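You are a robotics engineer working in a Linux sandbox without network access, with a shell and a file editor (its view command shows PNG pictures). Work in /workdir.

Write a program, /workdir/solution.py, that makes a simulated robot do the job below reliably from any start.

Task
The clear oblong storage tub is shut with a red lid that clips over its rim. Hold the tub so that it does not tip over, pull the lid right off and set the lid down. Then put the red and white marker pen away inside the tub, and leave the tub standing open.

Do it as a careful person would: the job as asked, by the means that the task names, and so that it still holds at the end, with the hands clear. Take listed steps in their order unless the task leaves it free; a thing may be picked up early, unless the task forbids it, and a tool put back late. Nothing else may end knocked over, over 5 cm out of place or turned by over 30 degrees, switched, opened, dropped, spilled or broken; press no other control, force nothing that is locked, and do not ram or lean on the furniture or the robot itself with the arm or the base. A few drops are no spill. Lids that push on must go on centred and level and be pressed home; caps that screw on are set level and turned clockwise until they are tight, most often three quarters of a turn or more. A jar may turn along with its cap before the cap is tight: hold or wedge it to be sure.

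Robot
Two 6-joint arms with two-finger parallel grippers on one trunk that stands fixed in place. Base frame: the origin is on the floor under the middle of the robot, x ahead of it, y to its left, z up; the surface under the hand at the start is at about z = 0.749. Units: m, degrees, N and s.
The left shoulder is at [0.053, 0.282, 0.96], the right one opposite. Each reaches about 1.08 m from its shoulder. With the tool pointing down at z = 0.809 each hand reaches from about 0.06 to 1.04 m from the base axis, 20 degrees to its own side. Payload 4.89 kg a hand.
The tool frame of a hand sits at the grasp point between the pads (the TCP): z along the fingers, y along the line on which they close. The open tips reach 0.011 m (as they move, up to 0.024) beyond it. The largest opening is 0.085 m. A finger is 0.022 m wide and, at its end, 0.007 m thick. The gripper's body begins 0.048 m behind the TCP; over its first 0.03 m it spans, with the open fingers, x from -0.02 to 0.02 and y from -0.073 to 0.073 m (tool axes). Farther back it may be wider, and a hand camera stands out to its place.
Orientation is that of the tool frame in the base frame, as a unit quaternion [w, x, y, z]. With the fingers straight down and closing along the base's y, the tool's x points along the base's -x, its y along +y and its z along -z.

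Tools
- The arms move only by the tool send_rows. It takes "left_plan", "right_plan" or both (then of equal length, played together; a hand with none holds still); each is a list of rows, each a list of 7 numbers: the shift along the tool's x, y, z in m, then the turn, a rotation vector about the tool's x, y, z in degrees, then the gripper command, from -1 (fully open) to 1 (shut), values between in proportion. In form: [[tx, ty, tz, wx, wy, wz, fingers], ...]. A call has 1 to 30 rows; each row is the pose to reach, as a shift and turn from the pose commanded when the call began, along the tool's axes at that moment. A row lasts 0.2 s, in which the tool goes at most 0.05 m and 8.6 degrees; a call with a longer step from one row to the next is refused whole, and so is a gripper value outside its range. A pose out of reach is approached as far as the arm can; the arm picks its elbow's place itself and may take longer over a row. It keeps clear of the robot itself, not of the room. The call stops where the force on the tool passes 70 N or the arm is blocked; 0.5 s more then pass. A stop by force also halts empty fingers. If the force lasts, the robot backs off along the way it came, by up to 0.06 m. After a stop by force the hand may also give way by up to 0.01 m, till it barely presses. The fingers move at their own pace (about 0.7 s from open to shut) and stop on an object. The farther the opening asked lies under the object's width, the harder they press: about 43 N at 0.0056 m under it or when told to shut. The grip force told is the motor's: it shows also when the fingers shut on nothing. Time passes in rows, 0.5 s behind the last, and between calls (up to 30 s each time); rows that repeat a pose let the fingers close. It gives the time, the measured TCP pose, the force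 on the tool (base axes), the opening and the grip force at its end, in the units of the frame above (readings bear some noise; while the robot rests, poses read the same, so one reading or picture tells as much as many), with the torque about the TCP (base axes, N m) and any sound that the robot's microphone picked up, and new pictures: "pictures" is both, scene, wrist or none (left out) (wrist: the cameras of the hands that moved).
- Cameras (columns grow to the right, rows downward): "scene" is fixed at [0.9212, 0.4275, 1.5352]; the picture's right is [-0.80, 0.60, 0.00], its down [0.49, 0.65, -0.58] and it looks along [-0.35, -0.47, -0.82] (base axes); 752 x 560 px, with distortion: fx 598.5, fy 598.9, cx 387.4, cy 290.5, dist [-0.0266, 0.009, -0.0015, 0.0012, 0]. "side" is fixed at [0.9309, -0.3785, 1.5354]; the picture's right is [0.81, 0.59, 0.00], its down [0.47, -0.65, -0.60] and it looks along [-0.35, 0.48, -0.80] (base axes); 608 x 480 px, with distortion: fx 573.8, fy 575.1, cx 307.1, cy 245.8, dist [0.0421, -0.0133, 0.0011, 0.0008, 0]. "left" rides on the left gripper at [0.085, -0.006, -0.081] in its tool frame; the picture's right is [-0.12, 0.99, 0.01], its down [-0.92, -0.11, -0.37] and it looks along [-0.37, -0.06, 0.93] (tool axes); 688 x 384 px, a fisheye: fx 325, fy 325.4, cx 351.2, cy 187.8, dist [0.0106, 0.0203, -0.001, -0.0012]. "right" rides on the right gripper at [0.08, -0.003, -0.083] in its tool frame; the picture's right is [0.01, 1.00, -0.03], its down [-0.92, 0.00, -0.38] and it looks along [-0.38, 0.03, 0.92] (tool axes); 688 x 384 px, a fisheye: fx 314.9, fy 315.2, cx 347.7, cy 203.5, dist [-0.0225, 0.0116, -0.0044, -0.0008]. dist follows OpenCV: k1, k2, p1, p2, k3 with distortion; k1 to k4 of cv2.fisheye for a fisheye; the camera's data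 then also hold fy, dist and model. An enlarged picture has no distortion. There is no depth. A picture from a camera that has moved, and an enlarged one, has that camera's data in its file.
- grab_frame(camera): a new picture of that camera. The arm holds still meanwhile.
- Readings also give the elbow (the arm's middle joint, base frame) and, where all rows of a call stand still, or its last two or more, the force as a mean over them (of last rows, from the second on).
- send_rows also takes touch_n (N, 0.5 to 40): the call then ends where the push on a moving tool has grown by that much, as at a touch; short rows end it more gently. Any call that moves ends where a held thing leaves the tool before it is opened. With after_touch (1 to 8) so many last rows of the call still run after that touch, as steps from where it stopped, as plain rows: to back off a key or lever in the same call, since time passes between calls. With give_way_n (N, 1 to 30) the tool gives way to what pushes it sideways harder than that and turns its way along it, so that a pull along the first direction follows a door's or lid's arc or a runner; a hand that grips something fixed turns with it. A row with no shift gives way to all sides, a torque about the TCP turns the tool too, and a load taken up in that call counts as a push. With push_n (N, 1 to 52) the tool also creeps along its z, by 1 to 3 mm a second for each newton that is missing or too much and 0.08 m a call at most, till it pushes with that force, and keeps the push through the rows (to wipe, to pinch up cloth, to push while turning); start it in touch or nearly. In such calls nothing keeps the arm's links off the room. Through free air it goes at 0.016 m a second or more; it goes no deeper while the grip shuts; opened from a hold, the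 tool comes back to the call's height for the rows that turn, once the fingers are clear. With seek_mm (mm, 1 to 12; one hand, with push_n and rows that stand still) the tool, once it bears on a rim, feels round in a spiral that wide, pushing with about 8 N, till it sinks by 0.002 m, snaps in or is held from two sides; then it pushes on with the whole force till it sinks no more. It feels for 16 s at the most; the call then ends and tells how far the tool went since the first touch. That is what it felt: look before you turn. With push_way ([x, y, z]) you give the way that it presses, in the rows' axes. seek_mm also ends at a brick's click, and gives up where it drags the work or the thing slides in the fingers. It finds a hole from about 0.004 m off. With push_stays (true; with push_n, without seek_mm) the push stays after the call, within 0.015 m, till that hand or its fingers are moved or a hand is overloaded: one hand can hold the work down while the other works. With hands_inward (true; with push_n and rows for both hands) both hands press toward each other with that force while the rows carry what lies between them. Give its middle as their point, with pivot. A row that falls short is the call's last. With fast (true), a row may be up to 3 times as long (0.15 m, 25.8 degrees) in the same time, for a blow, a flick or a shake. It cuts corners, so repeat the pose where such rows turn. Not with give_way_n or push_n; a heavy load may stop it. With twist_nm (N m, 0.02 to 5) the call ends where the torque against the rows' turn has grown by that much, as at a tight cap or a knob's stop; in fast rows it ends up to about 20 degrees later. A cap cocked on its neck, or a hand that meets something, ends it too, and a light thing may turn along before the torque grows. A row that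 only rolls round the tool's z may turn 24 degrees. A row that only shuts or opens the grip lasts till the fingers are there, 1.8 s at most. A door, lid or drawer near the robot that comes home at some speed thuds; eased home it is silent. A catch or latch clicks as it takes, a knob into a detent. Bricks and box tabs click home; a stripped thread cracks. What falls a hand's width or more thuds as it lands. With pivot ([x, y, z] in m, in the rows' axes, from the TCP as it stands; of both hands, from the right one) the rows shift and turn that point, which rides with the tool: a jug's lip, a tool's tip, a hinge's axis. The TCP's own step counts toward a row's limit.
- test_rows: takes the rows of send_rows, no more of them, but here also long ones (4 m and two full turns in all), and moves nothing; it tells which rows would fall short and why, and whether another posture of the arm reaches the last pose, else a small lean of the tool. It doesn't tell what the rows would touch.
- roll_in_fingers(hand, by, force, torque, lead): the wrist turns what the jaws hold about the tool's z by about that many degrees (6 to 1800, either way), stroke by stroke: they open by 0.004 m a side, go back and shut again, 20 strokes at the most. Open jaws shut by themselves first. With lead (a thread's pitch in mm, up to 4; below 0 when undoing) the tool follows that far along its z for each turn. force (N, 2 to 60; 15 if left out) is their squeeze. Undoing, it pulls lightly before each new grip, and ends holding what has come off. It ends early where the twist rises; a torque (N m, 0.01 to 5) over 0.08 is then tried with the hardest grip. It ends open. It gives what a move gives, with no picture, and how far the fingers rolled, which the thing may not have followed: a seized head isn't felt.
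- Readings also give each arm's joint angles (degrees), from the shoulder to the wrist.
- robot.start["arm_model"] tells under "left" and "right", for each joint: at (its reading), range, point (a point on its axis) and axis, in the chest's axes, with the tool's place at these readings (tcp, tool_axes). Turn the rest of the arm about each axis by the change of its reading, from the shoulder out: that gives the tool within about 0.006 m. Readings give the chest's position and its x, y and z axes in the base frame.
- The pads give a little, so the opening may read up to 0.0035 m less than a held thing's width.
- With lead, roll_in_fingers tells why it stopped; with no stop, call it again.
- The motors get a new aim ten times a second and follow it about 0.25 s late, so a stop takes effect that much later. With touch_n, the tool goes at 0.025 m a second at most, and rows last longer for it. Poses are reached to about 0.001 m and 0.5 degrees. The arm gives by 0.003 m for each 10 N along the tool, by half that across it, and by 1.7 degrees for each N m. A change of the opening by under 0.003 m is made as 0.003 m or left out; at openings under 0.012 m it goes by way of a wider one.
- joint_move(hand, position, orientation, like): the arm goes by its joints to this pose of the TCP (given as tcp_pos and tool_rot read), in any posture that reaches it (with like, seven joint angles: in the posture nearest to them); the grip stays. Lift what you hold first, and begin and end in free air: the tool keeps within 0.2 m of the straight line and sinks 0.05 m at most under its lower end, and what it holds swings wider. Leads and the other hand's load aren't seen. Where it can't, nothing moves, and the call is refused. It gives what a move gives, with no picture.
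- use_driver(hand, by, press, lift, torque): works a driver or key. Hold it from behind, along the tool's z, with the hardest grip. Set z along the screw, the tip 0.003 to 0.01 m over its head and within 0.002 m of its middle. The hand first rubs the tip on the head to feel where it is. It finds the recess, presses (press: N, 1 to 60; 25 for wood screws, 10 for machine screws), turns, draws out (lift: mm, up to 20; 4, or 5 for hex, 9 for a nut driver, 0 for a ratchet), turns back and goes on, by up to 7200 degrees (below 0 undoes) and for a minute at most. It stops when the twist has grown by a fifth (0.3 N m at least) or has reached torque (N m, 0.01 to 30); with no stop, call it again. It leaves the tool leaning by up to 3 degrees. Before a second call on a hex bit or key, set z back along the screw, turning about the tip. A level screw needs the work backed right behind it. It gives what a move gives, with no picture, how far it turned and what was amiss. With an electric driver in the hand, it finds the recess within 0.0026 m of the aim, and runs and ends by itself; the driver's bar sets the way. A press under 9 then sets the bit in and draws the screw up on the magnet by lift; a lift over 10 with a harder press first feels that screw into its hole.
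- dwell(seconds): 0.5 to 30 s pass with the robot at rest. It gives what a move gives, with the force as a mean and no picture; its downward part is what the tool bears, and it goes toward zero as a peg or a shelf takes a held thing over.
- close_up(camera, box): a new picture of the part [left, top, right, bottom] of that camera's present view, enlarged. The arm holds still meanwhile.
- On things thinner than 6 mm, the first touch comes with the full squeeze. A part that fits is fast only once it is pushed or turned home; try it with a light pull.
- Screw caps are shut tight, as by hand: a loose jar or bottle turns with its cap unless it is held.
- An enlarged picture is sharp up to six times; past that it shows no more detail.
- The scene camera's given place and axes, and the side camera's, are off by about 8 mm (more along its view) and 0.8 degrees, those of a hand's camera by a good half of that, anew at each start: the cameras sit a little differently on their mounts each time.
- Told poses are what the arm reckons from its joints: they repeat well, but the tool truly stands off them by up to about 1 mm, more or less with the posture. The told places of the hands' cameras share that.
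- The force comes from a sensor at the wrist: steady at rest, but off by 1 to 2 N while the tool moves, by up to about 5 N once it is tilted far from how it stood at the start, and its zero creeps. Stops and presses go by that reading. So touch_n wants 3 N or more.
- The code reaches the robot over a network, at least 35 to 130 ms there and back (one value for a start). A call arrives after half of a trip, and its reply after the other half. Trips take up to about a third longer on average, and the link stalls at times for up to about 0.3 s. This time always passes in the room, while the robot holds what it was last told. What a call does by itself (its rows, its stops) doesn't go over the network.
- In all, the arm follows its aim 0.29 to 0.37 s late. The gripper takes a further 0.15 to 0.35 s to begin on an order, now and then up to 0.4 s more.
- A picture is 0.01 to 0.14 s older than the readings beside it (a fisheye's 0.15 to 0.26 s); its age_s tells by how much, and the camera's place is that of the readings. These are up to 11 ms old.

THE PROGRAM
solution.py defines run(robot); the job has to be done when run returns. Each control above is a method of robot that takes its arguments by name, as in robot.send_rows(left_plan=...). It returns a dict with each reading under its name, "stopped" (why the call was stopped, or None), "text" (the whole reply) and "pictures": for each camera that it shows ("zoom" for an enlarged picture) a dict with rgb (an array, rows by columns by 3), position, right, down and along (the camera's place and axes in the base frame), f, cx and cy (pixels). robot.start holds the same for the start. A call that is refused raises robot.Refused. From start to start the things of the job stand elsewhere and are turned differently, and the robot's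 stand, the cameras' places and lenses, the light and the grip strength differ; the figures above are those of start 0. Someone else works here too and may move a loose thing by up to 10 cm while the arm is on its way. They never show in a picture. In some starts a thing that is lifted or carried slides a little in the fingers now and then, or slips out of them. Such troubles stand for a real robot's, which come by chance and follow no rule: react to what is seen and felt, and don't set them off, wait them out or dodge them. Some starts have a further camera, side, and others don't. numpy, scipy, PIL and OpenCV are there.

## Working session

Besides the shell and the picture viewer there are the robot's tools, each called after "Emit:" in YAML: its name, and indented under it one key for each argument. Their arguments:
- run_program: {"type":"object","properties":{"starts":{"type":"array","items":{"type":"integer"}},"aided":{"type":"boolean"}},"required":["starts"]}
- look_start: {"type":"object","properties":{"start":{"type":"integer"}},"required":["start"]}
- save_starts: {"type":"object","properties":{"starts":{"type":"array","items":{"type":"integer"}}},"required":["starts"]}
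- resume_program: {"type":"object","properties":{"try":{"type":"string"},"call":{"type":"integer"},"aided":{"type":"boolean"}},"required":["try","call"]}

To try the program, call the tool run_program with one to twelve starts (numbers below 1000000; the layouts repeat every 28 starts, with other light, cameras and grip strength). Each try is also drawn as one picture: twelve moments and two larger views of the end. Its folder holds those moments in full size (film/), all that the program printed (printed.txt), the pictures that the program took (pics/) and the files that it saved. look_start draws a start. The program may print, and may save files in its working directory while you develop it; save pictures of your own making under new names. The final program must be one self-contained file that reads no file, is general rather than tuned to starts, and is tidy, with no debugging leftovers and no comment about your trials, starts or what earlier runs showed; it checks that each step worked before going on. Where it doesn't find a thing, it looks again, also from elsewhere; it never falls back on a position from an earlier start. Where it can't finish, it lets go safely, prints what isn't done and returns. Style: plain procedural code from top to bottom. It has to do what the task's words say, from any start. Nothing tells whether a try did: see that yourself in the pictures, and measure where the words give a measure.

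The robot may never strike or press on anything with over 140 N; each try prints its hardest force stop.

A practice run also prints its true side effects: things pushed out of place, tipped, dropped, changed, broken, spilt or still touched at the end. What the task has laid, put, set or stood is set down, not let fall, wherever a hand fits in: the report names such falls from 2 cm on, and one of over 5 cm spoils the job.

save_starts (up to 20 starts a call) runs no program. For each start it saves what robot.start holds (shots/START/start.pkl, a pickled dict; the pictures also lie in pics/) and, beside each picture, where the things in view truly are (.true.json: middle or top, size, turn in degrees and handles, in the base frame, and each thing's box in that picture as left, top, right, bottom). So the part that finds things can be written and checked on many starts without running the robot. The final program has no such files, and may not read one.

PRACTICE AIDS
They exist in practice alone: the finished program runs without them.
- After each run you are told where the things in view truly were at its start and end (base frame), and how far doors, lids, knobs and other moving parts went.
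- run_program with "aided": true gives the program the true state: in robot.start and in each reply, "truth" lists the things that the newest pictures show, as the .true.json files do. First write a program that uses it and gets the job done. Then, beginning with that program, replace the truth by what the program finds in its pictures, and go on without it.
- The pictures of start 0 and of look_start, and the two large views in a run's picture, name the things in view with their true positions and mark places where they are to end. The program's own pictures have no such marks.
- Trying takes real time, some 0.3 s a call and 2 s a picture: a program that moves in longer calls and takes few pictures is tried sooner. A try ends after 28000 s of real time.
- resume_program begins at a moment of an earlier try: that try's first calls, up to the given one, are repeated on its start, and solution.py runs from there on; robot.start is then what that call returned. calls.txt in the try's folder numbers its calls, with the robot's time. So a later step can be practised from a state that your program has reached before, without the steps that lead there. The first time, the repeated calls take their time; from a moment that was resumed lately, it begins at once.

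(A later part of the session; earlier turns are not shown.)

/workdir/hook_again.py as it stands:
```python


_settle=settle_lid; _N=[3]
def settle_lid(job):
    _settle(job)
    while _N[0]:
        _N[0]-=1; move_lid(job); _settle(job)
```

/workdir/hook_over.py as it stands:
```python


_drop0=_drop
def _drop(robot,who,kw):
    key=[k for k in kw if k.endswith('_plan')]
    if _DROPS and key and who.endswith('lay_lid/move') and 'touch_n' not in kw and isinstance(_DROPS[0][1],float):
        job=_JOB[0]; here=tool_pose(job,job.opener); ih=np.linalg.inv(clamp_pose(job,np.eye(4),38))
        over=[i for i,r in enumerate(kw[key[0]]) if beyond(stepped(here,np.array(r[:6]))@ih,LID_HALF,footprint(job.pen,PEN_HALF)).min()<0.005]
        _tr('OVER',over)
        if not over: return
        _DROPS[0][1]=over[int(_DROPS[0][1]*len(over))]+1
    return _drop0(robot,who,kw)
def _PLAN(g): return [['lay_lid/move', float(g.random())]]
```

```bash
cd /workdir && sed -n 930,1353p solution.py
```

```text
    landed = holds(job, job.opener) and lay_lid(job)
    _, lid = sight(withdraw_opener(job), "lid", on_table(job, job.lid[:3, 3], LID_FLAPS), 0.03)
    release_tub(job)
    if landed and lid is not None:
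        job.lid = lid
    else:
        settle_lid(job)


# ---------------------------------------------------------------- working from above

def view_from_above(job, place, turn):
    facing = heading(bearing(job.table.edge[:3, 0]) + turn)
    return look_down(job, job.holder, on_table(job, place, 0), 0.42, facing)


def locate_tub(job):
    """Measure where the open tub stands. A poor sighting counts only once other sides have given no better one."""
    best = 0.0, None
    for turn, reach, enough in (0, 0.12, 0.75), (50, 0.12, 0.7), (-50, 0.12, 0.6), (25, 0.35, 0.6), (-25, 0.35, 0):
        rating, tub = sight(view_from_above(job, job.tub[:3, 3], turn), "tub", job.tub[:3, 3], reach)
        if tub is not None and depth_of(job, tub[:3, 3]) > 0.02:
            best = max(best, (rating, tub), key=itemgetter(0))
        if best[0] > enough:
            job.tub = facing_away(job, best[1])
            return
    raise Setback("the open tub was not seen standing on the table")


def locate(job, thing, pose):
    """Measure the place, height and slope of lid or pen from two sides, searching for it if it has gone."""
    lowest, reach, rolls, free = {"pen": (PEN_RADIUS, 0.25, [0], (0, 1, 2, 4, 5)),
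                                  "lid": (LID_FLAPS, 0.12, [0, 70, -70], range(6))}[thing]
    for turn in (0, 40, -40, 20):
        views = [view_from_above(job, pose[:3, 3], turn + aside) for aside in (45, -45)]
        guesses = [guess for view, rise in product(views, (0, 0.03, 0.06))
                   for _, guess in spot(view, thing, on_table(job, pose[:3, 3], lowest + rise), reach)]
        fits = [fit(views, thing, stepped(guess, np.array([0, 0, 0, roll, 0, 0])), free)
                for guess, roll in product(guesses, rolls)]
        for fitted, _, share in sorted(fits, key=itemgetter(2), reverse=True):
            foot = to_base(fitted, BODIES[thing])[:, 2].min() - job.tub[2, 3]
            if share > 0.55 and -0.011 < foot < TUB_HEIGHT + 0.025:
                return fitted
        if turn:
            pose = search(job, thing, job.tub[2, 3] + lowest, [job.holder])
    raise Setback(f"the {thing} was not seen clearly")


def over_open_table(job, pose):
    """A pose shifted square to the table's edge till it is over the open strip along that edge."""
    return shifted(pose, (OPEN_DEPTH - depth_of(job, pose[:3, 3])) * job.table.edge[:3, 0])


def pinch_way(job, bar, end, pitch, roll, shift):
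    """The way to pinch a bar (the pen or a rim) with the fingertips: over open table, just above it, and at it.

    The camera points to one end. The hand leans along and across the bar, and grips it off its middle by the shift.
    """
    centre, along = to_base(bar, shift * AHEAD), end * level(bar[:3, 0])
    grip = aimed(centre + 0.015 * UP, -UP, along)
    grip = turned(turned(grip, centre, np.cross(UP, along), pitch), centre, along, roll)
    grip = shifted(grip, -(np.abs(np.sin(np.radians([pitch, roll]))) @ [0.011, 0.02]) * grip[:3, 2])
    hover = shifted(grip, 0.03 * grip[:3, 2] / grip[2, 2])
    return [over_open_table(job, shifted(hover, 0.09 * UP)), hover, grip]


def plain_pinches(job):
    """The holder's pinches, as hand, end, pitch, roll and shift, that also fit into the tub."""
    return list(product([job.holder], (1, -1), range(-20, 21, 5), range(-10, 11, 5), [0]))


def plan_pinch(job, bar, others=(), obstacles=(), toll=lambda choice: 0):
    """Of the plain pinches and the others, the one with most room, least lean and least toll for what follows.

    After a miss the other end is preferred, which gives the camera another view.
    """
    def cost(hand, end, pitch, roll, shift):
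        lean = 0.00015 * abs(pitch) + 0.00003 * roll ** 2 + 0.06 * abs(shift)
        return lean + 0.001 * (end != job.next_end) + 0.002 * (hand != job.holder)

    def room(hand, *pinch):
        least = min(clearance(job, hand, pinch_way(job, bar, *pinch), *obstacles), AMPLE_ROOM)
        return least - toll((hand, *pinch)) if least > -np.inf else least

    return best_choice([*plain_pinches(job), *others], cost, room, "reach down to a loose thing")


def hover_over(job, hand, way):
    swing_to(job, hand, way[0])
    job.jaws[hand] = AJAR
    travel(job, hand, way[1], stride=0.015)


def reach_down(job, hand, way):
    """Feel the way down to a pinch. Tells whether the fingers got deep enough."""
    move(job, hand, *way[1:], stride=0.003, touch_n=4)
    return gap(tool_pose(job, hand), way[-1])[0] < 0.012


def rise_open(job, hand):
    """Take a hand up, out from under any overhang, and open it so that its camera has a free view."""
    here = tool_pose(job, hand)
    height = here[2, 3] - job.tub[2, 3]
    safe = TUB_HEIGHT + 0.04 if beyond(job.tub, TUB_HALF, here[:3, 3]) < 0.08 else 0.06
    move(job, hand, shifted(here, max(safe - height, 0) * UP),
         over_open_table(job, shifted(here, (0.15 - height) * UP)), stride=0.015)
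    set_jaws(job, hand, FULLY_OPEN)


def pen_on_table(job):
    return job.pen[2, 3] - job.tub[2, 3] < PEN_RADIUS + 0.006


def lid_covers_pen(job):
    from_core = from_block(job.lid, np.subtract(LID_HALF, LID_CORNER), LID_HEIGHT, footprint(job.pen, PEN_HALF))
    return pen_on_table(job) and from_core.min() < LID_CORNER - 0.002


def handy_rim(job):
    """The middle of the lid's long rim that lies higher, and farther from the tub and from a pen beside it."""
    def handiness(place):
        from_pen = 0 if lid_covers_pen(job) else min(beyond(job.pen, PEN_HALF, place), 0.04)
        return place[2] + 0.2 * beyond(job.tub, TUB_HALF, place) + from_pen

    middles = [[0, side * (LID_HALF[1] - LID_RIM / 2), LID_HEIGHT] for side in (1, -1)]
    return aimed(max(to_base(job.lid, middles), key=handiness), UP, job.lid[:3, 0])


def pinch_rim(job, rim):
    """Feel down for the lid's rim and pinch it. Tells whether it, or the thin wall of an overturned lid, is held.

    The fingertips point a little toward the lid's middle, which gives them a purchase on the low rim.
    """
    inward = -np.sign(to_own(job.lid, rim[:3, 3])[1]) * job.lid[:3, 1]

    def toll(choice):
        return 0.06 * abs(pinch_way(job, rim, *choice[1:])[-1][:3, 2] @ inward - 0.3)

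    leaning = product([job.holder], (1, -1), range(-20, 21, 5), (-15, 15), [0])
    hand, *pinch = plan_pinch(job, rim, leaning, toll=toll)
    way = pinch_way(job, rim, *pinch)
    hover_over(job, hand, way)
    move(job, hand, way[-1], shifted(way[-1], -0.03 * UP), stride=0.003, touch_n=4)
    set_jaws(job, hand, 0)
    return opening(job, hand) > 0.001


def move_lid(job):
    """Pick the loose lid up and lay it on bare table."""
    hand, rim = job.holder, handy_rim(job)
    if pinch_rim(job, rim):
        grip = tool_pose(job, hand)
        in_hand = np.linalg.inv(grip) @ shifted(rim, -rim[:3, :3] @ to_own(job.lid, rim[:3, 3]))

        def laying(lid):
            lid = lid if lid[:3, 0] @ rim[:3, 0] > 0 else turned(lid, lid[:3, 3], UP, 180)
            return lid @ np.linalg.inv(in_hand)

        down = laying(plan_lid_spot(job, lambda lid: clearance(job, hand, [grip, laying(lid)])))
        if move(job, hand, *skimming(job, [grip, down], np.linalg.inv(grip) @ job.lid, LID_HALF), stride=0.016):
            move(job, hand, shifted(down, -0.02 * UP), stride=0.003, touch_n=4)
        job.lid = tool_pose(job, hand) @ in_hand
    set_jaws(job, hand, AJAR)
    rise_open(job, hand)


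def settle_lid(job):
    """See to it that the lid rests on the table alone."""
    for _ in range(2 * TRIES):
        job.lid = locate(job, "lid", job.lid)
        rim = footprint(job.lid, LID_HALF)
        flat = rim[:, 2].max() < job.tub[2, 3] + 0.03 and not lid_covers_pen(job)
        stands_free = abs(job.lid[2, 2]) < 0.15 and beyond(job.tub, TUB_HALF, rim).min() > 0.005
        if flat or stands_free:
            return
        move_lid(job)
    raise Setback("the lid does not lie flat on the table")


# ---------------------------------------------------------------- the pen

# The ways to hold the pen in the tub: its slope, and the tub's end that the camera points to.
TUB_ENTRIES = list(product(range(0, 21, 4), (1, -1)))


def lined_up(view, pen):
    """The pen's pose, slid lengthwise to where the view shows its red and white parts."""
    ridge = np.outer(np.linspace(-0.12, 0.12, 241), AHEAD) + PEN_RADIUS * UP
    red = np.nan_to_num(np.sign(read_pixels(view.red, project(view, to_base(pen, ridge))) - 0.08))
    pattern = is_red("pen", ridge) & (np.abs(ridge[:, 0]) < PEN_HALF[0])
    match = np.correlate(red, pattern, "same") - 100 * np.abs(ridge[:, 0])
    return shifted(pen, ridge[match.argmax(), 0] * pen[:3, 0])


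def pen_lies_still(job, hand):
    """Measure the pen from close by. Tells whether it is where it was."""
    view = take_view(job, hand)
    pen, _, share = fit([view], "pen", lined_up(view, job.pen), (0, 1, 5) if hand == job.holder else (0, 1, 2, 5))
    pen[2, 3] = job.pen[2, 3]
    if share < 0.28 or gap(pen, job.pen)[0] > (0.008 if hand == job.holder else 0.02):
        return False
    job.pen = pen
    return True


def push_tub(job, aside):
    """Push the open tub sideways by this much, with both fingers against the inside of its wall."""
    bar = job.tub @ aimed(0.033 * UP, UP, LEFTWARD)
    hand, *pinch = plan_pinch(job, bar)
    way = pinch_way(job, bar, *pinch)
    swing_to(job, hand, way[0])
    job.jaws[hand] = 0.055
    if reach_down(job, hand, way):
        across = np.sign(aside) * job.tub[:3, 1]
        move(job, hand, shifted(way[-1], (abs(aside) + TUB_PLAY) * across), stride=0.004, touch_n=6)
        pushed = max((tool_pose(job, hand)[:3, 3] - way[-1][:3, 3]) @ across - TUB_PLAY, 0)
        move(job, hand, shifted(way[-1], pushed * across), stride=0.008)
        job.tub = shifted(job.tub, pushed * across)
        job.aside += np.sign(aside) * pushed
    rise_open(job, hand)


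def pinch_pen(job, hand, *pinch):
    """Tells whether the pen is in the fingers."""
    hover_over(job, hand, pinch_way(job, job.pen, *pinch))
    if (pen_lies_still(job, hand) and reach_down(job, hand, pinch_way(job, job.pen, *pinch))
            and pen_lies_still(job, hand)):
        set_jaws(job, hand, 0)
        job.in_hand = np.linalg.inv(tool_pose(job, hand)) @ job.pen
    return holds(job, hand)


def carry_way(job, grip, goal):
    """The pen's way to over a goal. It is turned early, to lie like the tub, so that it cannot roll off the table."""
    out, in_hand = over_open_table(job, grip), np.linalg.inv(grip) @ job.pen
    return skimming(job, [grip, out, make_pose(out[:3, 3], goal[:3, :3]), goal], in_hand, PEN_HALF)


def let_pen_go(job, hand, floor):
    """Lower the pen till it or the hand touches, back off just enough to free the fingers, and part them."""
    move(job, hand, floor, stride=0.0018, touch_n=3)
    move(job, hand, shifted(tool_pose(job, hand), 0.003 * UP))
    set_jaws(job, hand, opening(job, hand) + 0.006)


def bring_pen_nearer(job, hand, *obstacles):
    """Lay the pinched pen on open table near the tub, where the holder can take it by its middle."""
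    edge, grip = job.table.edge, tool_pose(job, hand)

    def laying(aside, turn):
        place = to_base(edge, [OPEN_DEPTH, to_own(edge, job.tub[:3, 3])[1] - job.side * aside, PEN_RADIUS])
        return turned(shifted(grip, place - job.pen[:3, 3]), place, UP, turn)

    def cost(aside, turn):
        along_edge = abs(heading(bearing(job.pen[:3, 0]) + turn) @ edge[:3, 1])
        return 0.05 * abs(aside - 0.1) + 0.00003 * abs(turn) + 0.006 * along_edge

    def room(*choice):
        down = laying(*choice)
        pen = down @ job.in_hand
        if not any(followed(job, job.holder, pinch_way(job, pen, end, 0, 0, 0)) for end in (1, -1)):
            return -np.inf
        rim = footprint(pen, PEN_HALF)
        least = min(charted(job, job.table.from_any, rim).min(), *(obstacle(rim).min() for obstacle in obstacles))
        way = [*carry_way(job, grip, down), down]
        return min(least - 0.04, clearance(job, hand, way) + lacking, clearance(job, hand, way[-2:], *obstacles))

    lacking = max(AMPLE_ROOM - clearance(job, hand, [grip]), 0)
    down = laying(*best_choice(product(np.arange(-0.3, 0.52, 0.03), range(-90, 91, 30)), cost, room, "fetch the pen"))
    if move(job, hand, *carry_way(job, grip, down), stride=0.016):
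        let_pen_go(job, hand, down)


def tub_way(job, in_hand, slope, end):
    """The poses that hold the pen along the tub: over its middle, inside its rim and on its floor."""
    along = in_hand[:3, 0] * np.sign(in_hand[0, 0])
    in_tool = aimed(in_hand[:3, 3], unit(np.cross(along, LEFTWARD)), along)
    floor = job.tub @ aimed((TUB_FLOOR + PEN_RADIUS) * UP, dipped(AHEAD, 90 - slope), end * AHEAD)
    return [shifted(floor @ np.linalg.inv(in_tool), height * UP) for height in (0.08, 0.04, 0)]


def take_aim(job):
    """Measure the pen in the fingers, and the tub below it."""
    view, tool = take_view(job, job.holder), tool_pose(job, job.holder)
    job.in_hand = np.linalg.inv(tool) @ lined_up(view, tool @ job.in_hand)
    tub, _, share = fit([view], "tub", job.tub)
    if share > 0.4:
        job.tub = tub
    return share > 0.4


def room_to_tub(job, grip, *entry):
    above, _, floor = tub_way(job, np.linalg.inv(grip) @ job.pen, *entry)
    if not followed(job, job.holder, [above, floor]):
        return -np.inf
    return clearance(job, job.holder, [*carry_way(job, grip, above), floor])


def least_slope(job, choice, grip):
    """The least slope at which a pinch gets the pen into the tub, or None if it has to be taken anew for that."""
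    entries = TUB_ENTRIES if choice in plain_pinches(job) else []
    return next((slope for slope, end in entries if room_to_tub(job, grip, slope, end) > -np.inf), None)


def pen_toll(job, choice):
    slope = least_slope(job, choice, pinch_way(job, job.pen, *choice[1:])[-1])
    return 0.008 if slope is None else 0.0002 * slope


def put_pen_in(job):
    """Carry the pen to the tub and lay it inside. If that will not do, it goes back on the table."""
    hand, grip = job.holder, tool_pose(job, job.holder)

    def cost(slope, end):
        return 0.00005 * gap(grip, tub_way(job, job.in_hand, slope, end)[0])[1] + 0.001 * slope

    entry = best_choice(TUB_ENTRIES, cost, partial(room_to_tub, job, grip), "bring the pen to the tub")
    way = carry_way(job, grip, tub_way(job, job.in_hand, *entry)[0])
    if move(job, hand, *way, stride=0.016) and holds(job, hand) and take_aim(job):
        above, inside, floor = tub_way(job, job.in_hand, *entry)
        if move(job, hand, above, inside, stride=0.003, touch_n=3):
            let_pen_go(job, hand, floor)
    if holds(job, hand) and move(job, hand, *way[::-1], stride=0.016):
        let_pen_go(job, hand, grip)


def advance_pen(job):
    """Do the next thing that the pen needs: clear away what crowds it, fetch it, or put it into the tub."""
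    awkward = []
    if pen_on_table(job):
        job.pen = aimed(on_table(job, job.pen[:3, 3], PEN_RADIUS), UP, job.pen[:3, 0])
        awkward = product(HANDS, (1, -1), range(-50, 21, 10), (0, -8, 8, -15, 15), (0, -0.025, 0.025, -0.05, 0.05))
    tub, lid = partial(from_block, job.tub, TUB_HALF, TUB_HEIGHT), partial(from_block, job.lid, LID_HALF, LID_HEIGHT)
    hand, *pinch = choice = plan_pinch(job, job.pen, awkward, (tub, lid), partial(pen_toll, job))
    way = pinch_way(job, job.pen, *pinch)
    tight = min(clearance(job, hand, way), 0.002) if pen_on_table(job) else -np.inf
    if lid_covers_pen(job) or clearance(job, hand, way, lid) < tight:
        move_lid(job)
        settle_lid(job)
        return
    if clearance(job, hand, way, tub) < tight:
        push_tub(job, -0.07 * np.sign(to_own(job.tub, job.pen[:3, 3])[1]))
        return
    if hand != job.holder:
        rest(job, job.holder)
    if pinch_pen(job, *choice):
        if least_slope(job, choice, tool_pose(job, hand)) is None:
            bring_pen_nearer(job, hand, tub, lid)
        else:
            put_pen_in(job)
        job.pen = tool_pose(job, hand) @ job.in_hand
    else:
        job.next_end = -pinch[0]
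    rise_open(job, hand)
    if hand != job.holder:
        rest(job, hand)


def pen_is_inside(job):
    ends = to_own(job.tub, to_base(job.pen, np.outer([1, -1], PEN_HALF[0] * AHEAD)))
    return (np.abs(ends) < [*TUB_HALF, TUB_HEIGHT - 2 * PEN_RADIUS]).all()


def stow_pen(job):
    job.aside = 0.0
    for _ in range(3 * TRIES):
        locate_tub(job)
        job.pen = locate(job, "pen", job.pen)
        if not pen_is_inside(job):
            advance_pen(job)
        elif abs(job.aside) > 0.02:
            push_tub(job, -job.aside)
        else:
            rest(job, job.holder)
            return
    raise Setback("the pen did not get into the tub")


def check_lid(job):
    """Make sure that the lid still lies as it was laid."""
    if look(job, "lid", on_table(job, job.lid[:3, 3], LID_FLAPS), 0.03) is None:
        settle_lid(job)
        rest(job, job.holder)


# ---------------------------------------------------------------- the job

def begin(robot):
    """The record of what is known about robot and things."""
    start = robot.start
    job = SimpleNamespace(robot=robot, now=start, popped=False, next_end=1, jaws=dict.fromkeys(HANDS, FULLY_OPEN),
                          arms={hand: read_arm(start, hand) for hand in HANDS},
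                          mounts={camera: np.zeros(6) for camera in start["pictures"]},
                          all_cameras=sorted(start["pictures"], key=lambda camera: camera in HANDS))
    job.cameras = {hand: np.linalg.inv(tool_pose(job, hand)) @ make_view(start["pictures"][hand]).told
                   for hand in HANDS}
    return job


def let_go(job, hand):
    """Lower what a hand carries till it touches, open the hand and draw it back."""
    if holds(job, hand) and opening(job, hand) < AJAR:
        here = tool_pose(job, hand)
        move(job, hand, make_pose(on_table(job, here[:3, 3], 0.02), here[:3, :3]), stride=0.004, touch_n=4)
    set_jaws(job, hand, min(opening(job, hand) + 0.012, FULLY_OPEN))
    here = tool_pose(job, hand)
    move(job, hand, shifted(here, -0.1 * here[:3, 2]), stride=0.005, touch_n=10)


def run(robot):
    job = begin(robot)
    steps = [(survey, "finding tub and pen"), (hold_tub, "holding the tub"), (pull_lid_off, "pulling the lid off"),
             (set_lid_down, "setting the lid down"), (stow_pen, "putting the pen into the tub"),
             (check_lid, "making sure that the lid still lies on the table")]
    for done, (step, _) in enumerate(steps):
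        try:
            step(job)
        except (Setback, robot.Refused) as trouble:
            print(f"Stopped, because {trouble}. Not done: {', '.join(name for _, name in steps[done:])}.")
            for hand in sorted(HANDS, key=lambda hand: opening(job, hand)):
                with suppress(robot.Refused):
                    let_go(job, hand)
            return
    print("The lid lies on the table, and the pen is inside the open tub.")
```

```bash
cd /workdir && cp solution.py v7.py && cat src/*.py hook_over.py hook_again.py > solution.py && python -c "import ast;ast.parse(open('solution.py').read())" && cat src/z_dev.py src/zz_plan.py ev.sh seq.py
```

```text
# ---- development tracing
import pickle as _pk, sys as _sys
np.set_printoptions(precision=4,suppress=True,linewidth=200)
_LOG=[]; _TR={}; _F=open('trace.txt','w'); _print=print
def _tr(*a): _print(*a,file=_F,flush=True)
def _p(pose): return 'None' if pose is None else f'{pose[:3,3].round(4)} yaw {bearing(pose[:3,0]):.1f} pitch {np.degrees(np.arcsin(pose[2,0])):.1f}'
def _t(thing):
    t=_TR.get({'lid':'lid','tub':'trimmings tub','pen':'marker pen'}[thing]); return '' if t is None else f"| true {t['centre']} {t['yaw']} tilt {t['tilt']} z {t['foot_top_z']}"
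_DROPS=[]
def _drop(robot,who,kw):
    key=[k for k in kw if k.endswith('_plan')]
    if not(_DROPS and key and who.endswith(_DROPS[0][0]) and 'touch_n' not in kw and kw[key[0]][0][6]==1): return
    key=key[0]; rows=kw[key]; k=_DROPS[0][1]
    if k>len(rows) and len(rows)==30: _DROPS[0][1]-=30; return
    if k<0 and len(rows)==30: return
    _DROPS.pop(0); k=max(1,min(k,len(rows)) if k>0 else len(rows)+k); text=''
    if 'pen' in who: robot.send_rows(**{key:[r[:6]+[1 if i<k-1 else 0] for i,r in enumerate(rows[:k+2])]})
    else:
        text=robot.send_rows(**{key:rows[:k]})['text']; robot.send_rows(**{key:[[0,0,0,0,0,0,0]]*2+[[0,0,-0.04,0,0,0,0]]*4})
    r=robot.send_rows(**{key:[[0,0,0,0,0,0,1]]*4}); r['stopped']='DEV DROP'; r['text']+=text; return r
class _Bot:
    def __init__(s,r): s.r=r; s.start=r.start; s.Refused=r.Refused; s.n=0; s.last=r.start
    def __getattr__(s,name):
        def call(**kw):
            s.n+=1; f=_sys._getframe(1); names=[]
            while f and f.f_code.co_name not in('run','<module>'):
                if f.f_code.co_name[0] not in '<_': names.append(f.f_code.co_name)
                f=f.f_back
            who='/'.join(names[::-1])
            r=_drop(s.r,who,kw) or getattr(s.r,name)(**kw)
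            for t in r.get('truth',[]): _TR[t['name']]=t
            if name=='grab_frame':
                _LOG.append((s.n,who,kw['camera'],{k:v for k,v in r['pictures'][kw['camera']].items() if k!='rgb'},r.get('truth'),_JOB[0].mounts[kw['camera']].copy(),{h:tool_pose(_JOB[0],h) for h in HANDS})); _tr(s.n,who,kw['camera'])
            elif name!='dwell':
                h=kw.get('hand') or ('left' if 'left_plan' in kw else 'right')
                ex=[l[:160] for l in r['text'].split('\n') if l.strip() and not l.startswith(('left','right','chest','t:','truth'))]
                _tr(s.n,who,h[0],'t',r['t'],r[h+'_tcp_pos'],'F',r[h+'_force'],'w',r[h+'_width'],'STOP '+str(r['stopped']) if r['stopped'] else '',ex or '')
            return r
        return call
_fit,_sight,_best,_run,_begin,_chart=fit,sight,best_choice,run,begin,chart_table
_JOB=[]
def begin(robot):
    _JOB.append(_begin(robot)); return _JOB[0]
def fit(views,thing,pose,*a):
    r=_fit(views,thing,pose,*a)
    if _sys._getframe(1).f_code.co_name not in('sight',): _tr('     fit',thing,len(views),_p(r[0]),'share %.2f'%r[2],'' if r[1] is None else r[1],_t(thing))
    return r
def sight(view,thing,*a):
    r=_sight(view,thing,*a); _tr('     sight',thing,'%.2f'%r[0],_p(r[1]),_t(thing)); return r
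def best_choice(choices,cost,room,what):
    import time; t=time.process_time(); r=_best(choices,cost,room,what); _tr('     CHOICE',what,[x if isinstance(x,str) else round(float(x),3) for x in r],'room %.3f'%room(*r),'%.1fs'%(time.process_time()-t)); return r
def chart_table(views,tub,pen):
    tb=_chart(views,tub,pen); g=table_grid(tub[:3,3],0.7)
    im=np.uint8(np.nan_to_num(read_pixels(views[-1].colour,project(views[-1],g))))[:,:,::-1].copy()
    m=tb.from_any<0; im[m]=im[m]//2+np.uint8([100,0,0]); im[np.abs(to_own(tb.edge,g)[...,0])<0.002]=(0,255,0)
    cv2.imwrite('chart.png',im); _tr('     edge',_p(tb.edge),'tub depth',to_own(tb.edge,tub[:3,3])[0].round(3)); return tb
def run(robot):
    _DROPS[:]=_PLAN(np.random.default_rng(int(robot.start['pictures']['scene']['rgb'].sum()))); _tr('DROPS',_DROPS)
    try: _run(_Bot(robot))
    finally: _pk.dump(_LOG,open('log.pkl','wb'))
_close,_locate=lined_up,locate
def lined_up(*a):
    r=_close(*a); _tr('     close',_p(r),_t('pen')); return r
def locate(job,thing,pose):
    r=_locate(job,thing,pose); _tr('     LOCATED',thing,_p(r),'tilt %.0f'%np.degrees(np.arccos(r[2,2])),_t(thing)); return r
def _PLAN(g): return []
r=$1; shift
for n in "$@"; do echo == $n; grep "DEV DROP\|left the tool\|LOCATED\|pinch_rim/set_jaws\|push_tub/move\|pinch_pen/set_jaws\|let_pen_go.*STOP\|CHOICE set\|CHOICE fetch" runs/${r}_start$n/trace.txt | sed 's/stow_pen\///; s/advance_pen\///; s/set_lid_down\///; s/ F \[[^]]*\]//; s/ t [0-9.]* / /; s/STOP stopped in row \([0-9]*\) ([a-z]* hand): the force on the tool changed.*/TOUCH \1/; s/LOCATED \(...\) .*| true/\1/' | cut -c1-115 | head -30; done
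import sys,glob
for n in sys.argv[1:]:
    f=sorted(glob.glob(f'runs/0*_start{n}/calls.txt'))[-1]
    L=[l.split() for l in open(f)]; t=0; o=[]
    for l in L:
        d=float(l[1])-t; t=float(l[1]); k=l[3]
        o.append({'grab_frame':'g','joint_move':'J','dwell':''}.get(k,f' {d:.1f} '))
    print(n,len(L),''.join(o).replace('  ',' '))
```

Emit:
run_program:
  starts: [150,1,5,6,13,16,22,26]
  aided: true

```text
start 150: the program ran to its end; ended at 188 s after 93 calls; force stops 0; side effects: none; picture: runs/073_start150/film.png
truly, at the start (base frame, m): trimmings tub middle [0.868, 0.0, 0.786], turned -50.0 degrees; marker pen middle [0.663, -0.193, 0.765], turned 20.0 degrees; small spray bottle trigger middle [0.729, -0.354, 0.936], turned to -0.0 degrees (shut 0.0, open 20.0); small spray bottle middle [0.757, -0.366, 0.868], turned -22.0 degrees; box lid middle [0.856, -0.269, 0.854], turned -142.0 degrees; gift box middle [0.856, -0.269, 0.805], turned -142.0 degrees; hand vacuum power button middle [0.487, -0.6, 0.908], slid to -0.0 (shut 0.0, open 0.002); kitchen scale tare button middle [0.733, -0.574, 0.775], slid to -0.0 (shut 0.0, open 0.002); hand vacuum middle [0.559, -0.564, 0.831], turned -153.0 degrees; gold sequin jar cap middle [1.004, -0.29, 0.829], turned -148.0 degrees; sequin dish middle [0.931, -0.485, 0.779], turned -174.0 degrees; gold sequin jar middle [1.004, -0.29, 0.794], turned -148.0 degrees; kitchen scale middle [0.827, -0.612, 0.765], turned -145.0 degrees
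truly, at the end (base frame, m): trimmings tub middle [0.868, 0.0, 0.786], turned -51.0 degrees; marker pen middle [0.654, -0.187, 0.766], turned 21.0 degrees; small spray bottle trigger middle [0.729, -0.354, 0.936], turned to -0.0 degrees (shut 0.0, open 20.0); hand vacuum power button middle [0.487, -0.6, 0.908], slid to -0.0 (shut 0.0, open 0.002); lid middle [0.541, -0.319, 0.769], turned -52.0 degrees; small spray bottle middle [0.757, -0.366, 0.868], turned -22.0 degrees; box lid middle [0.856, -0.269, 0.854], turned -142.0 degrees; hand vacuum middle [0.559, -0.564, 0.831], turned -153.0 degrees
truly, parts that move: small spray bottle trigger turns from 0 (shut) to 20 (open) degrees: -0 at the start, -0 to -0 on the way, -0 at the end; hand vacuum power button slides from 0 (shut) to 2 (open) mm: -0 at the start, -0 to -0 on the way, -0 at the end; kitchen scale tare button slides from 0 (shut) to 2 (open) mm: -0 at the start, -0 to -0 on the way, -0 at the end; top pedestal drawer slides from 0 (shut) to 455 (open) mm: 0 at the start, 0 to 0 on the way, 0 at the end; ink pad lid turns from 0 (shut) to 178 (open) degrees: -0 at the start, -0 to -0 on the way, -0 at the end
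Stopped, because it found no way there; nothing moved. Not done: setting the lid down, putting the pen into the tub, making sure that the lid still lies on the table.

start 1: the program ran to its end; ended at 172 s after 78 calls; force stops 0; side effects: none; picture: runs/073_start1/film.png
truly, at the start (base frame, m): trimmings tub middle [0.865, 0.086, 0.785], turned -35.0 degrees; marker pen middle [0.646, -0.158, 0.764], turned -141.0 degrees; small spray bottle trigger middle [0.82, -0.333, 0.935], turned to -0.0 degrees (shut 0.0, open 20.0); hand vacuum power button middle [0.545, -0.561, 0.907], slid to -0.0 (shut 0.0, open 0.002); lid middle [0.865, 0.086, 0.814], turned -35.0 degrees; hand vacuum middle [0.603, -0.507, 0.831], turned -137.0 degrees
truly, at the end (base frame, m): trimmings tub middle [0.865, 0.085, 0.785], turned -35.0 degrees; marker pen middle [0.643, -0.159, 0.764], turned -142.0 degrees; hand vacuum power button middle [0.545, -0.561, 0.907], slid to -0.0 (shut 0.0, open 0.002); small spray bottle trigger middle [0.82, -0.333, 0.935], turned to -0.0 degrees (shut 0.0, open 20.0); lid middle [0.537, -0.293, 0.768], turned -46.0 degrees; hand vacuum middle [0.603, -0.507, 0.831], turned -137.0 degrees
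truly, parts that move: small spray bottle trigger turns from 0 (shut) to 20 (open) degrees: -0 at the start, -0 to -0 on the way, -0 at the end; hand vacuum power button slides from 0 (shut) to 2 (open) mm: -0 at the start, -0 to -0 on the way, -0 at the end; kitchen scale tare button slides from 0 (shut) to 2 (open) mm: -0 at the start, -0 to -0 on the way, -0 at the end; top pedestal drawer slides from 0 (shut) to 455 (open) mm: 0 at the start, 0 to 0 on the way, 0 at the end; ink pad lid turns from 0 (shut) to 178 (open) degrees: -0 at the start, -0 to -0 on the way, -0 at the end
Stopped, because it found no way there; nothing moved. Not done: setting the lid down, putting the pen into the tub, making sure that the lid still lies on the table.

start 5: the program ran to its end; ended at 313 s after 158 calls; force stops 0; side effects: none; picture: runs/073_start5/film.png
truly, at the start (base frame, m): trimmings tub middle [0.851, 0.104, 0.776], turned -55.0 degrees; marker pen middle [0.639, -0.099, 0.755], turned -84.0 degrees; small spray bottle trigger middle [0.779, -0.252, 0.926], turned to -0.0 degrees (shut 0.0, open 20.0); small spray bottle middle [0.777, -0.282, 0.858], turned -92.0 degrees; box lid middle [0.879, -0.185, 0.839], turned -127.0 degrees; gift box middle [0.879, -0.185, 0.792], turned -127.0 degrees; hand vacuum power button middle [0.542, -0.55, 0.898], slid to -0.0 (shut 0.0, open 0.002); hand vacuum middle [0.598, -0.493, 0.822], turned -134.0 degrees; lid middle [0.851, 0.104, 0.805], turned -55.0 degrees; kitchen scale tare button middle [0.78, -0.473, 0.765], slid to -0.0 (shut 0.0, open 0.002)
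truly, at the end (base frame, m): trimmings tub middle [0.852, 0.105, 0.776], turned -55.0 degrees; marker pen middle [0.849, 0.105, 0.759], turned -55.0 degrees; hand vacuum middle [0.598, -0.493, 0.822], turned -134.0 degrees; lid middle [0.566, -0.241, 0.759], turned -44.0 degrees
truly, parts that move: small spray bottle trigger turns from 0 (shut) to 20 (open) degrees: -0 at the start, -0 to -0 on the way, -0 at the end; hand vacuum power button slides from 0 (shut) to 2 (open) mm: -0 at the start, -0 to -0 on the way, -0 at the end; kitchen scale tare button slides from 0 (shut) to 2 (open) mm: -0 at the start, -0 to -0 on the way, -0 at the end; top pedestal drawer slides from 0 (shut) to 455 (open) mm: 0 at the start, 0 to 0 on the way, 0 at the end; ink pad lid turns from 0 (shut) to 178 (open) degrees: -0 at the start, -0 to -0 on the way, -0 at the end; glue gun power key slides from 0 (shut) to 2 (open) mm: -0 at the start, -0 to -0 on the way, -0 at the end
The lid lies on the table, and the pen is inside the open tub.

start 6: the program ran to its end; ended at 146 s after 71 calls; force stops 0; side effects: none; picture: runs/073_start6/film.png
truly, at the start (base frame, m): trimmings tub middle [0.81, 0.124, 0.778], turned -59.0 degrees; marker pen middle [0.545, -0.082, 0.757], turned -164.0 degrees; small spray bottle trigger middle [0.7, -0.276, 0.928], turned to -0.0 degrees (shut 0.0, open 20.0); small spray bottle middle [0.695, -0.306, 0.86], turned -101.0 degrees; box lid middle [0.848, -0.209, 0.843], turned -122.0 degrees; lid middle [0.81, 0.124, 0.807], turned -59.0 degrees; gift box middle [0.848, -0.209, 0.795], turned -122.0 degrees; hand vacuum power button middle [0.512, -0.524, 0.9], slid to -0.0 (shut 0.0, open 0.002); hand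 vacuum middle [0.544, -0.45, 0.823], turned -113.0 degrees; kitchen scale tare button middle [0.74, -0.452, 0.767], slid to -0.0 (shut 0.0, open 0.002); gold sequin jar cap middle [0.942, -0.099, 0.821], turned -171.0 degrees; gold sequin jar middle [0.942, -0.099, 0.786], turned -171.0 degrees
truly, at the end (base frame, m): trimmings tub middle [0.81, 0.123, 0.778], turned -59.0 degrees; marker pen middle [0.545, -0.082, 0.757], turned -164.0 degrees; lid middle [0.474, -0.267, 0.761], turned -53.0 degrees; hand vacuum middle [0.544, -0.45, 0.823], turned -113.0 degrees; hand vacuum power button middle [0.512, -0.524, 0.9], slid to -0.0 (shut 0.0, open 0.002); small spray bottle middle [0.695, -0.306, 0.86], turned -101.0 degrees; small spray bottle trigger middle [0.7, -0.276, 0.928], turned to -0.0 degrees (shut 0.0, open 20.0); kitchen scale tare button middle [0.74, -0.452, 0.767], slid to -0.0 (shut 0.0, open 0.002); top pedestal drawer middle [0.604, -0.386, 0.501], slid to 0.0 (shut 0.0, open 0.455); packing card middle [0.576, -0.65, 0.748], turned -135.0 degrees; ink pad lid middle [0.692, -0.587, 0.763], turned to -0.0 degrees (shut 0.0, open 178.0); ink pad middle [0.692, -0.589, 0.755], turned -168.0 degrees; gift box middle [0.848, -0.209, 0.795], turned -122.0 degrees; box lid middle [0.848, -0.209, 0.843], turned -122.0 degrees; kitchen scale middle [0.838, -0.481, 0.757], turned -139.0 degrees
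truly, parts that move: small spray bottle trigger turns from 0 (shut) to 20 (open) degrees: -0 at the start, -0 to -0 on the way, -0 at the end; hand vacuum power button slides from 0 (shut) to 2 (open) mm: -0 at the start, -0 to -0 on the way, -0 at the end; kitchen scale tare button slides from 0 (shut) to 2 (open) mm: -0 at the start, -0 to -0 on the way, -0 at the end; top pedestal drawer slides from 0 (shut) to 455 (open) mm: 0 at the start, 0 to 0 on the way, 0 at the end; ink pad lid turns from 0 (shut) to 178 (open) degrees: -0 at the start, -0 to -0 on the way, -0 at the end
Stopped, because row 1 steps farther than a row can; nothing moved. Not done: setting the lid down, putting the pen into the tub, making sure that the lid still lies on the table.

start 13: the program ran to its end; ended at 169 s after 81 calls; force stops 0; side effects: none; picture: runs/073_start13/film.png
truly, at the start (base frame, m): trimmings tub middle [0.856, 0.107, 0.779], turned -45.0 degrees; marker pen middle [0.71, -0.228, 0.758], turned 72.0 degrees; small spray bottle trigger middle [0.787, -0.295, 0.929], turned to -0.0 degrees (shut 0.0, open 20.0); hand vacuum power button middle [0.576, -0.585, 0.901], slid to -0.0 (shut 0.0, open 0.002); small spray bottle middle [0.812, -0.312, 0.862], turned -35.0 degrees; hand vacuum middle [0.609, -0.511, 0.825], turned -114.0 degrees
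truly, at the end (base frame, m): trimmings tub middle [0.856, 0.106, 0.78], turned -45.0 degrees; marker pen middle [0.723, -0.23, 0.757], turned 44.0 degrees; small spray bottle trigger middle [0.787, -0.295, 0.929], turned to -0.0 degrees (shut 0.0, open 20.0); lid middle [0.535, -0.3, 0.763], turned -46.0 degrees; hand vacuum power button middle [0.576, -0.585, 0.901], slid to -0.0 (shut 0.0, open 0.002); small spray bottle middle [0.812, -0.312, 0.862], turned -35.0 degrees
truly, parts that move: small spray bottle trigger turns from 0 (shut) to 20 (open) degrees: -0 at the start, -0 to -0 on the way, -0 at the end; hand vacuum power button slides from 0 (shut) to 2 (open) mm: -0 at the start, -0 to -0 on the way, -0 at the end; kitchen scale tare button slides from 0 (shut) to 2 (open) mm: -0 at the start, -0 to -0 on the way, -0 at the end; top pedestal drawer slides from 0 (shut) to 455 (open) mm: 0 at the start, 0 to 0 on the way, 0 at the end; ink pad lid turns from 0 (shut) to 178 (open) degrees: -0 at the start, -0 to -0 on the way, -0 at the end
Stopped, because it found no way there; nothing moved. Not done: setting the lid down, putting the pen into the tub, making sure that the lid still lies on the table.

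start 16: the program ran to its end; ended at 329 s after 159 calls; force stops 0; side effects: none; picture: runs/073_start16/film.png
truly, at the start (base frame, m): trimmings tub middle [0.874, 0.176, 0.784], turned -32.0 degrees; marker pen middle [0.794, 0.018, 0.762], turned 65.0 degrees; small spray bottle trigger middle [0.761, -0.182, 0.934], turned to -0.0 degrees (shut 0.0, open 20.0); small spray bottle middle [0.79, -0.191, 0.866], turned -18.0 degrees; hand vacuum power button middle [0.575, -0.433, 0.905], slid to -0.0 (shut 0.0, open 0.002); box lid middle [0.913, -0.092, 0.843], turned -169.0 degrees; hand vacuum middle [0.645, -0.393, 0.829], turned -151.0 degrees; gift box middle [0.913, -0.092, 0.798], turned -169.0 degrees; kitchen scale tare button middle [0.839, -0.423, 0.772], slid to -0.0 (shut 0.0, open 0.002)
truly, at the end (base frame, m): trimmings tub middle [0.875, 0.176, 0.784], turned -32.0 degrees; marker pen middle [0.875, 0.175, 0.766], turned 148.0 degrees; hand vacuum power button middle [0.575, -0.433, 0.905], slid to -0.0 (shut 0.0, open 0.002); hand vacuum middle [0.645, -0.393, 0.829], turned -151.0 degrees
truly, parts that move: small spray bottle trigger turns from 0 (shut) to 20 (open) degrees: -0 at the start, -0 to -0 on the way, -0 at the end; hand vacuum power button slides from 0 (shut) to 2 (open) mm: -0 at the start, -0 to -0 on the way, -0 at the end; kitchen scale tare button slides from 0 (shut) to 2 (open) mm: -0 at the start, -0 to -0 on the way, -0 at the end; top pedestal drawer slides from 0 (shut) to 455 (open) mm: 0 at the start, 0 to 0 on the way, 0 at the end; ink pad lid turns from 0 (shut) to 178 (open) degrees: -0 at the start, -0 to -0 on the way, -0 at the end; glue gun power key slides from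 0 (shut) to 2 (open) mm: -0 at the start, -0 to -0 on the way, -0 at the end
The lid lies on the table, and the pen is inside the open tub.

start 22: the program ran to its end; ended at 311 s after 157 calls; force stops 0; side effects: none; picture: runs/073_start22/film.png
truly, at the start (base frame, m): trimmings tub middle [0.889, 0.055, 0.782], turned -51.0 degrees; marker pen middle [0.821, -0.125, 0.761], turned -175.0 degrees; small spray bottle trigger middle [0.761, -0.318, 0.932], turned to -0.0 degrees (shut 0.0, open 20.0); small spray bottle middle [0.791, -0.321, 0.865], turned -6.0 degrees; hand vacuum power button middle [0.557, -0.579, 0.904], slid to -0.0 (shut 0.0, open 0.002); hand vacuum middle [0.595, -0.508, 0.828], turned -118.0 degrees; box lid middle [0.93, -0.283, 0.844], turned -163.0 degrees; kitchen scale tare button middle [0.792, -0.512, 0.771], slid to -0.0 (shut 0.0, open 0.002); gift box middle [0.93, -0.283, 0.798], turned -163.0 degrees; ink pad lid middle [0.731, -0.629, 0.768], turned to -0.0 degrees (shut 0.0, open 178.0); ink pad middle [0.731, -0.631, 0.759], turned -163.0 degrees; kitchen scale middle [0.888, -0.546, 0.761], turned -142.0 degrees; sequin dish middle [0.989, -0.414, 0.775], turned -148.0 degrees
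truly, at the end (base frame, m): trimmings tub middle [0.889, 0.055, 0.783], turned -51.0 degrees; marker pen middle [0.891, 0.054, 0.765], turned 130.0 degrees; hand vacuum power button middle [0.557, -0.579, 0.904], slid to -0.0 (shut 0.0, open 0.002); hand vacuum middle [0.595, -0.508, 0.828], turned -118.0 degrees; small spray bottle trigger middle [0.761, -0.318, 0.932], turned to -0.0 degrees (shut 0.0, open 20.0)
truly, parts that move: small spray bottle trigger turns from 0 (shut) to 20 (open) degrees: -0 at the start, -0 to -0 on the way, -0 at the end; hand vacuum power button slides from 0 (shut) to 2 (open) mm: -0 at the start, -0 to -0 on the way, -0 at the end; kitchen scale tare button slides from 0 (shut) to 2 (open) mm: -0 at the start, -0 to -0 on the way, -0 at the end; ink pad lid turns from 0 (shut) to 178 (open) degrees: -0 at the start, -0 to -0 on the way, -0 at the end; top pedestal drawer slides from 0 (shut) to 455 (open) mm: 0 at the start, 0 to 0 on the way, 0 at the end
The lid lies on the table, and the pen is inside the open tub.

start 26: the program ran to its end; ended at 330 s after 155 calls; force stops 0; side effects: none; picture: runs/073_start26/film.png
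truly, at the start (base frame, m): trimmings tub middle [0.836, 0.171, 0.776], turned -48.0 degrees; marker pen middle [0.805, -0.001, 0.755], turned -69.0 degrees; small spray bottle trigger middle [0.79, -0.245, 0.926], turned to -0.0 degrees (shut 0.0, open 20.0); lid middle [0.836, 0.171, 0.805], turned -48.0 degrees; small spray bottle middle [0.81, -0.268, 0.858], turned -49.0 degrees; hand vacuum power button middle [0.6, -0.516, 0.898], slid to -0.0 (shut 0.0, open 0.002)
truly, at the end (base frame, m): trimmings tub middle [0.836, 0.171, 0.776], turned -47.0 degrees; marker pen middle [0.836, 0.17, 0.76], turned -47.0 degrees; hand vacuum power button middle [0.6, -0.516, 0.898], slid to -0.0 (shut 0.0, open 0.002); hand vacuum middle [0.651, -0.454, 0.821], turned -129.0 degrees
truly, parts that move: small spray bottle trigger turns from 0 (shut) to 20 (open) degrees: -0 at the start, -0 to -0 on the way, -0 at the end; hand vacuum power button slides from 0 (shut) to 2 (open) mm: -0 at the start, -0 to -0 on the way, -0 at the end; kitchen scale tare button slides from 0 (shut) to 2 (open) mm: -0 at the start, -0 to -0 on the way, -0 at the end; top pedestal drawer slides from 0 (shut) to 455 (open) mm: 0 at the start, 0 to 0 on the way, 0 at the end; ink pad lid turns from 0 (shut) to 178 (open) degrees: -0 at the start, -0 to -0 on the way, -0 at the end
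The lid lies on the table, and the pen is inside the open tub.
```

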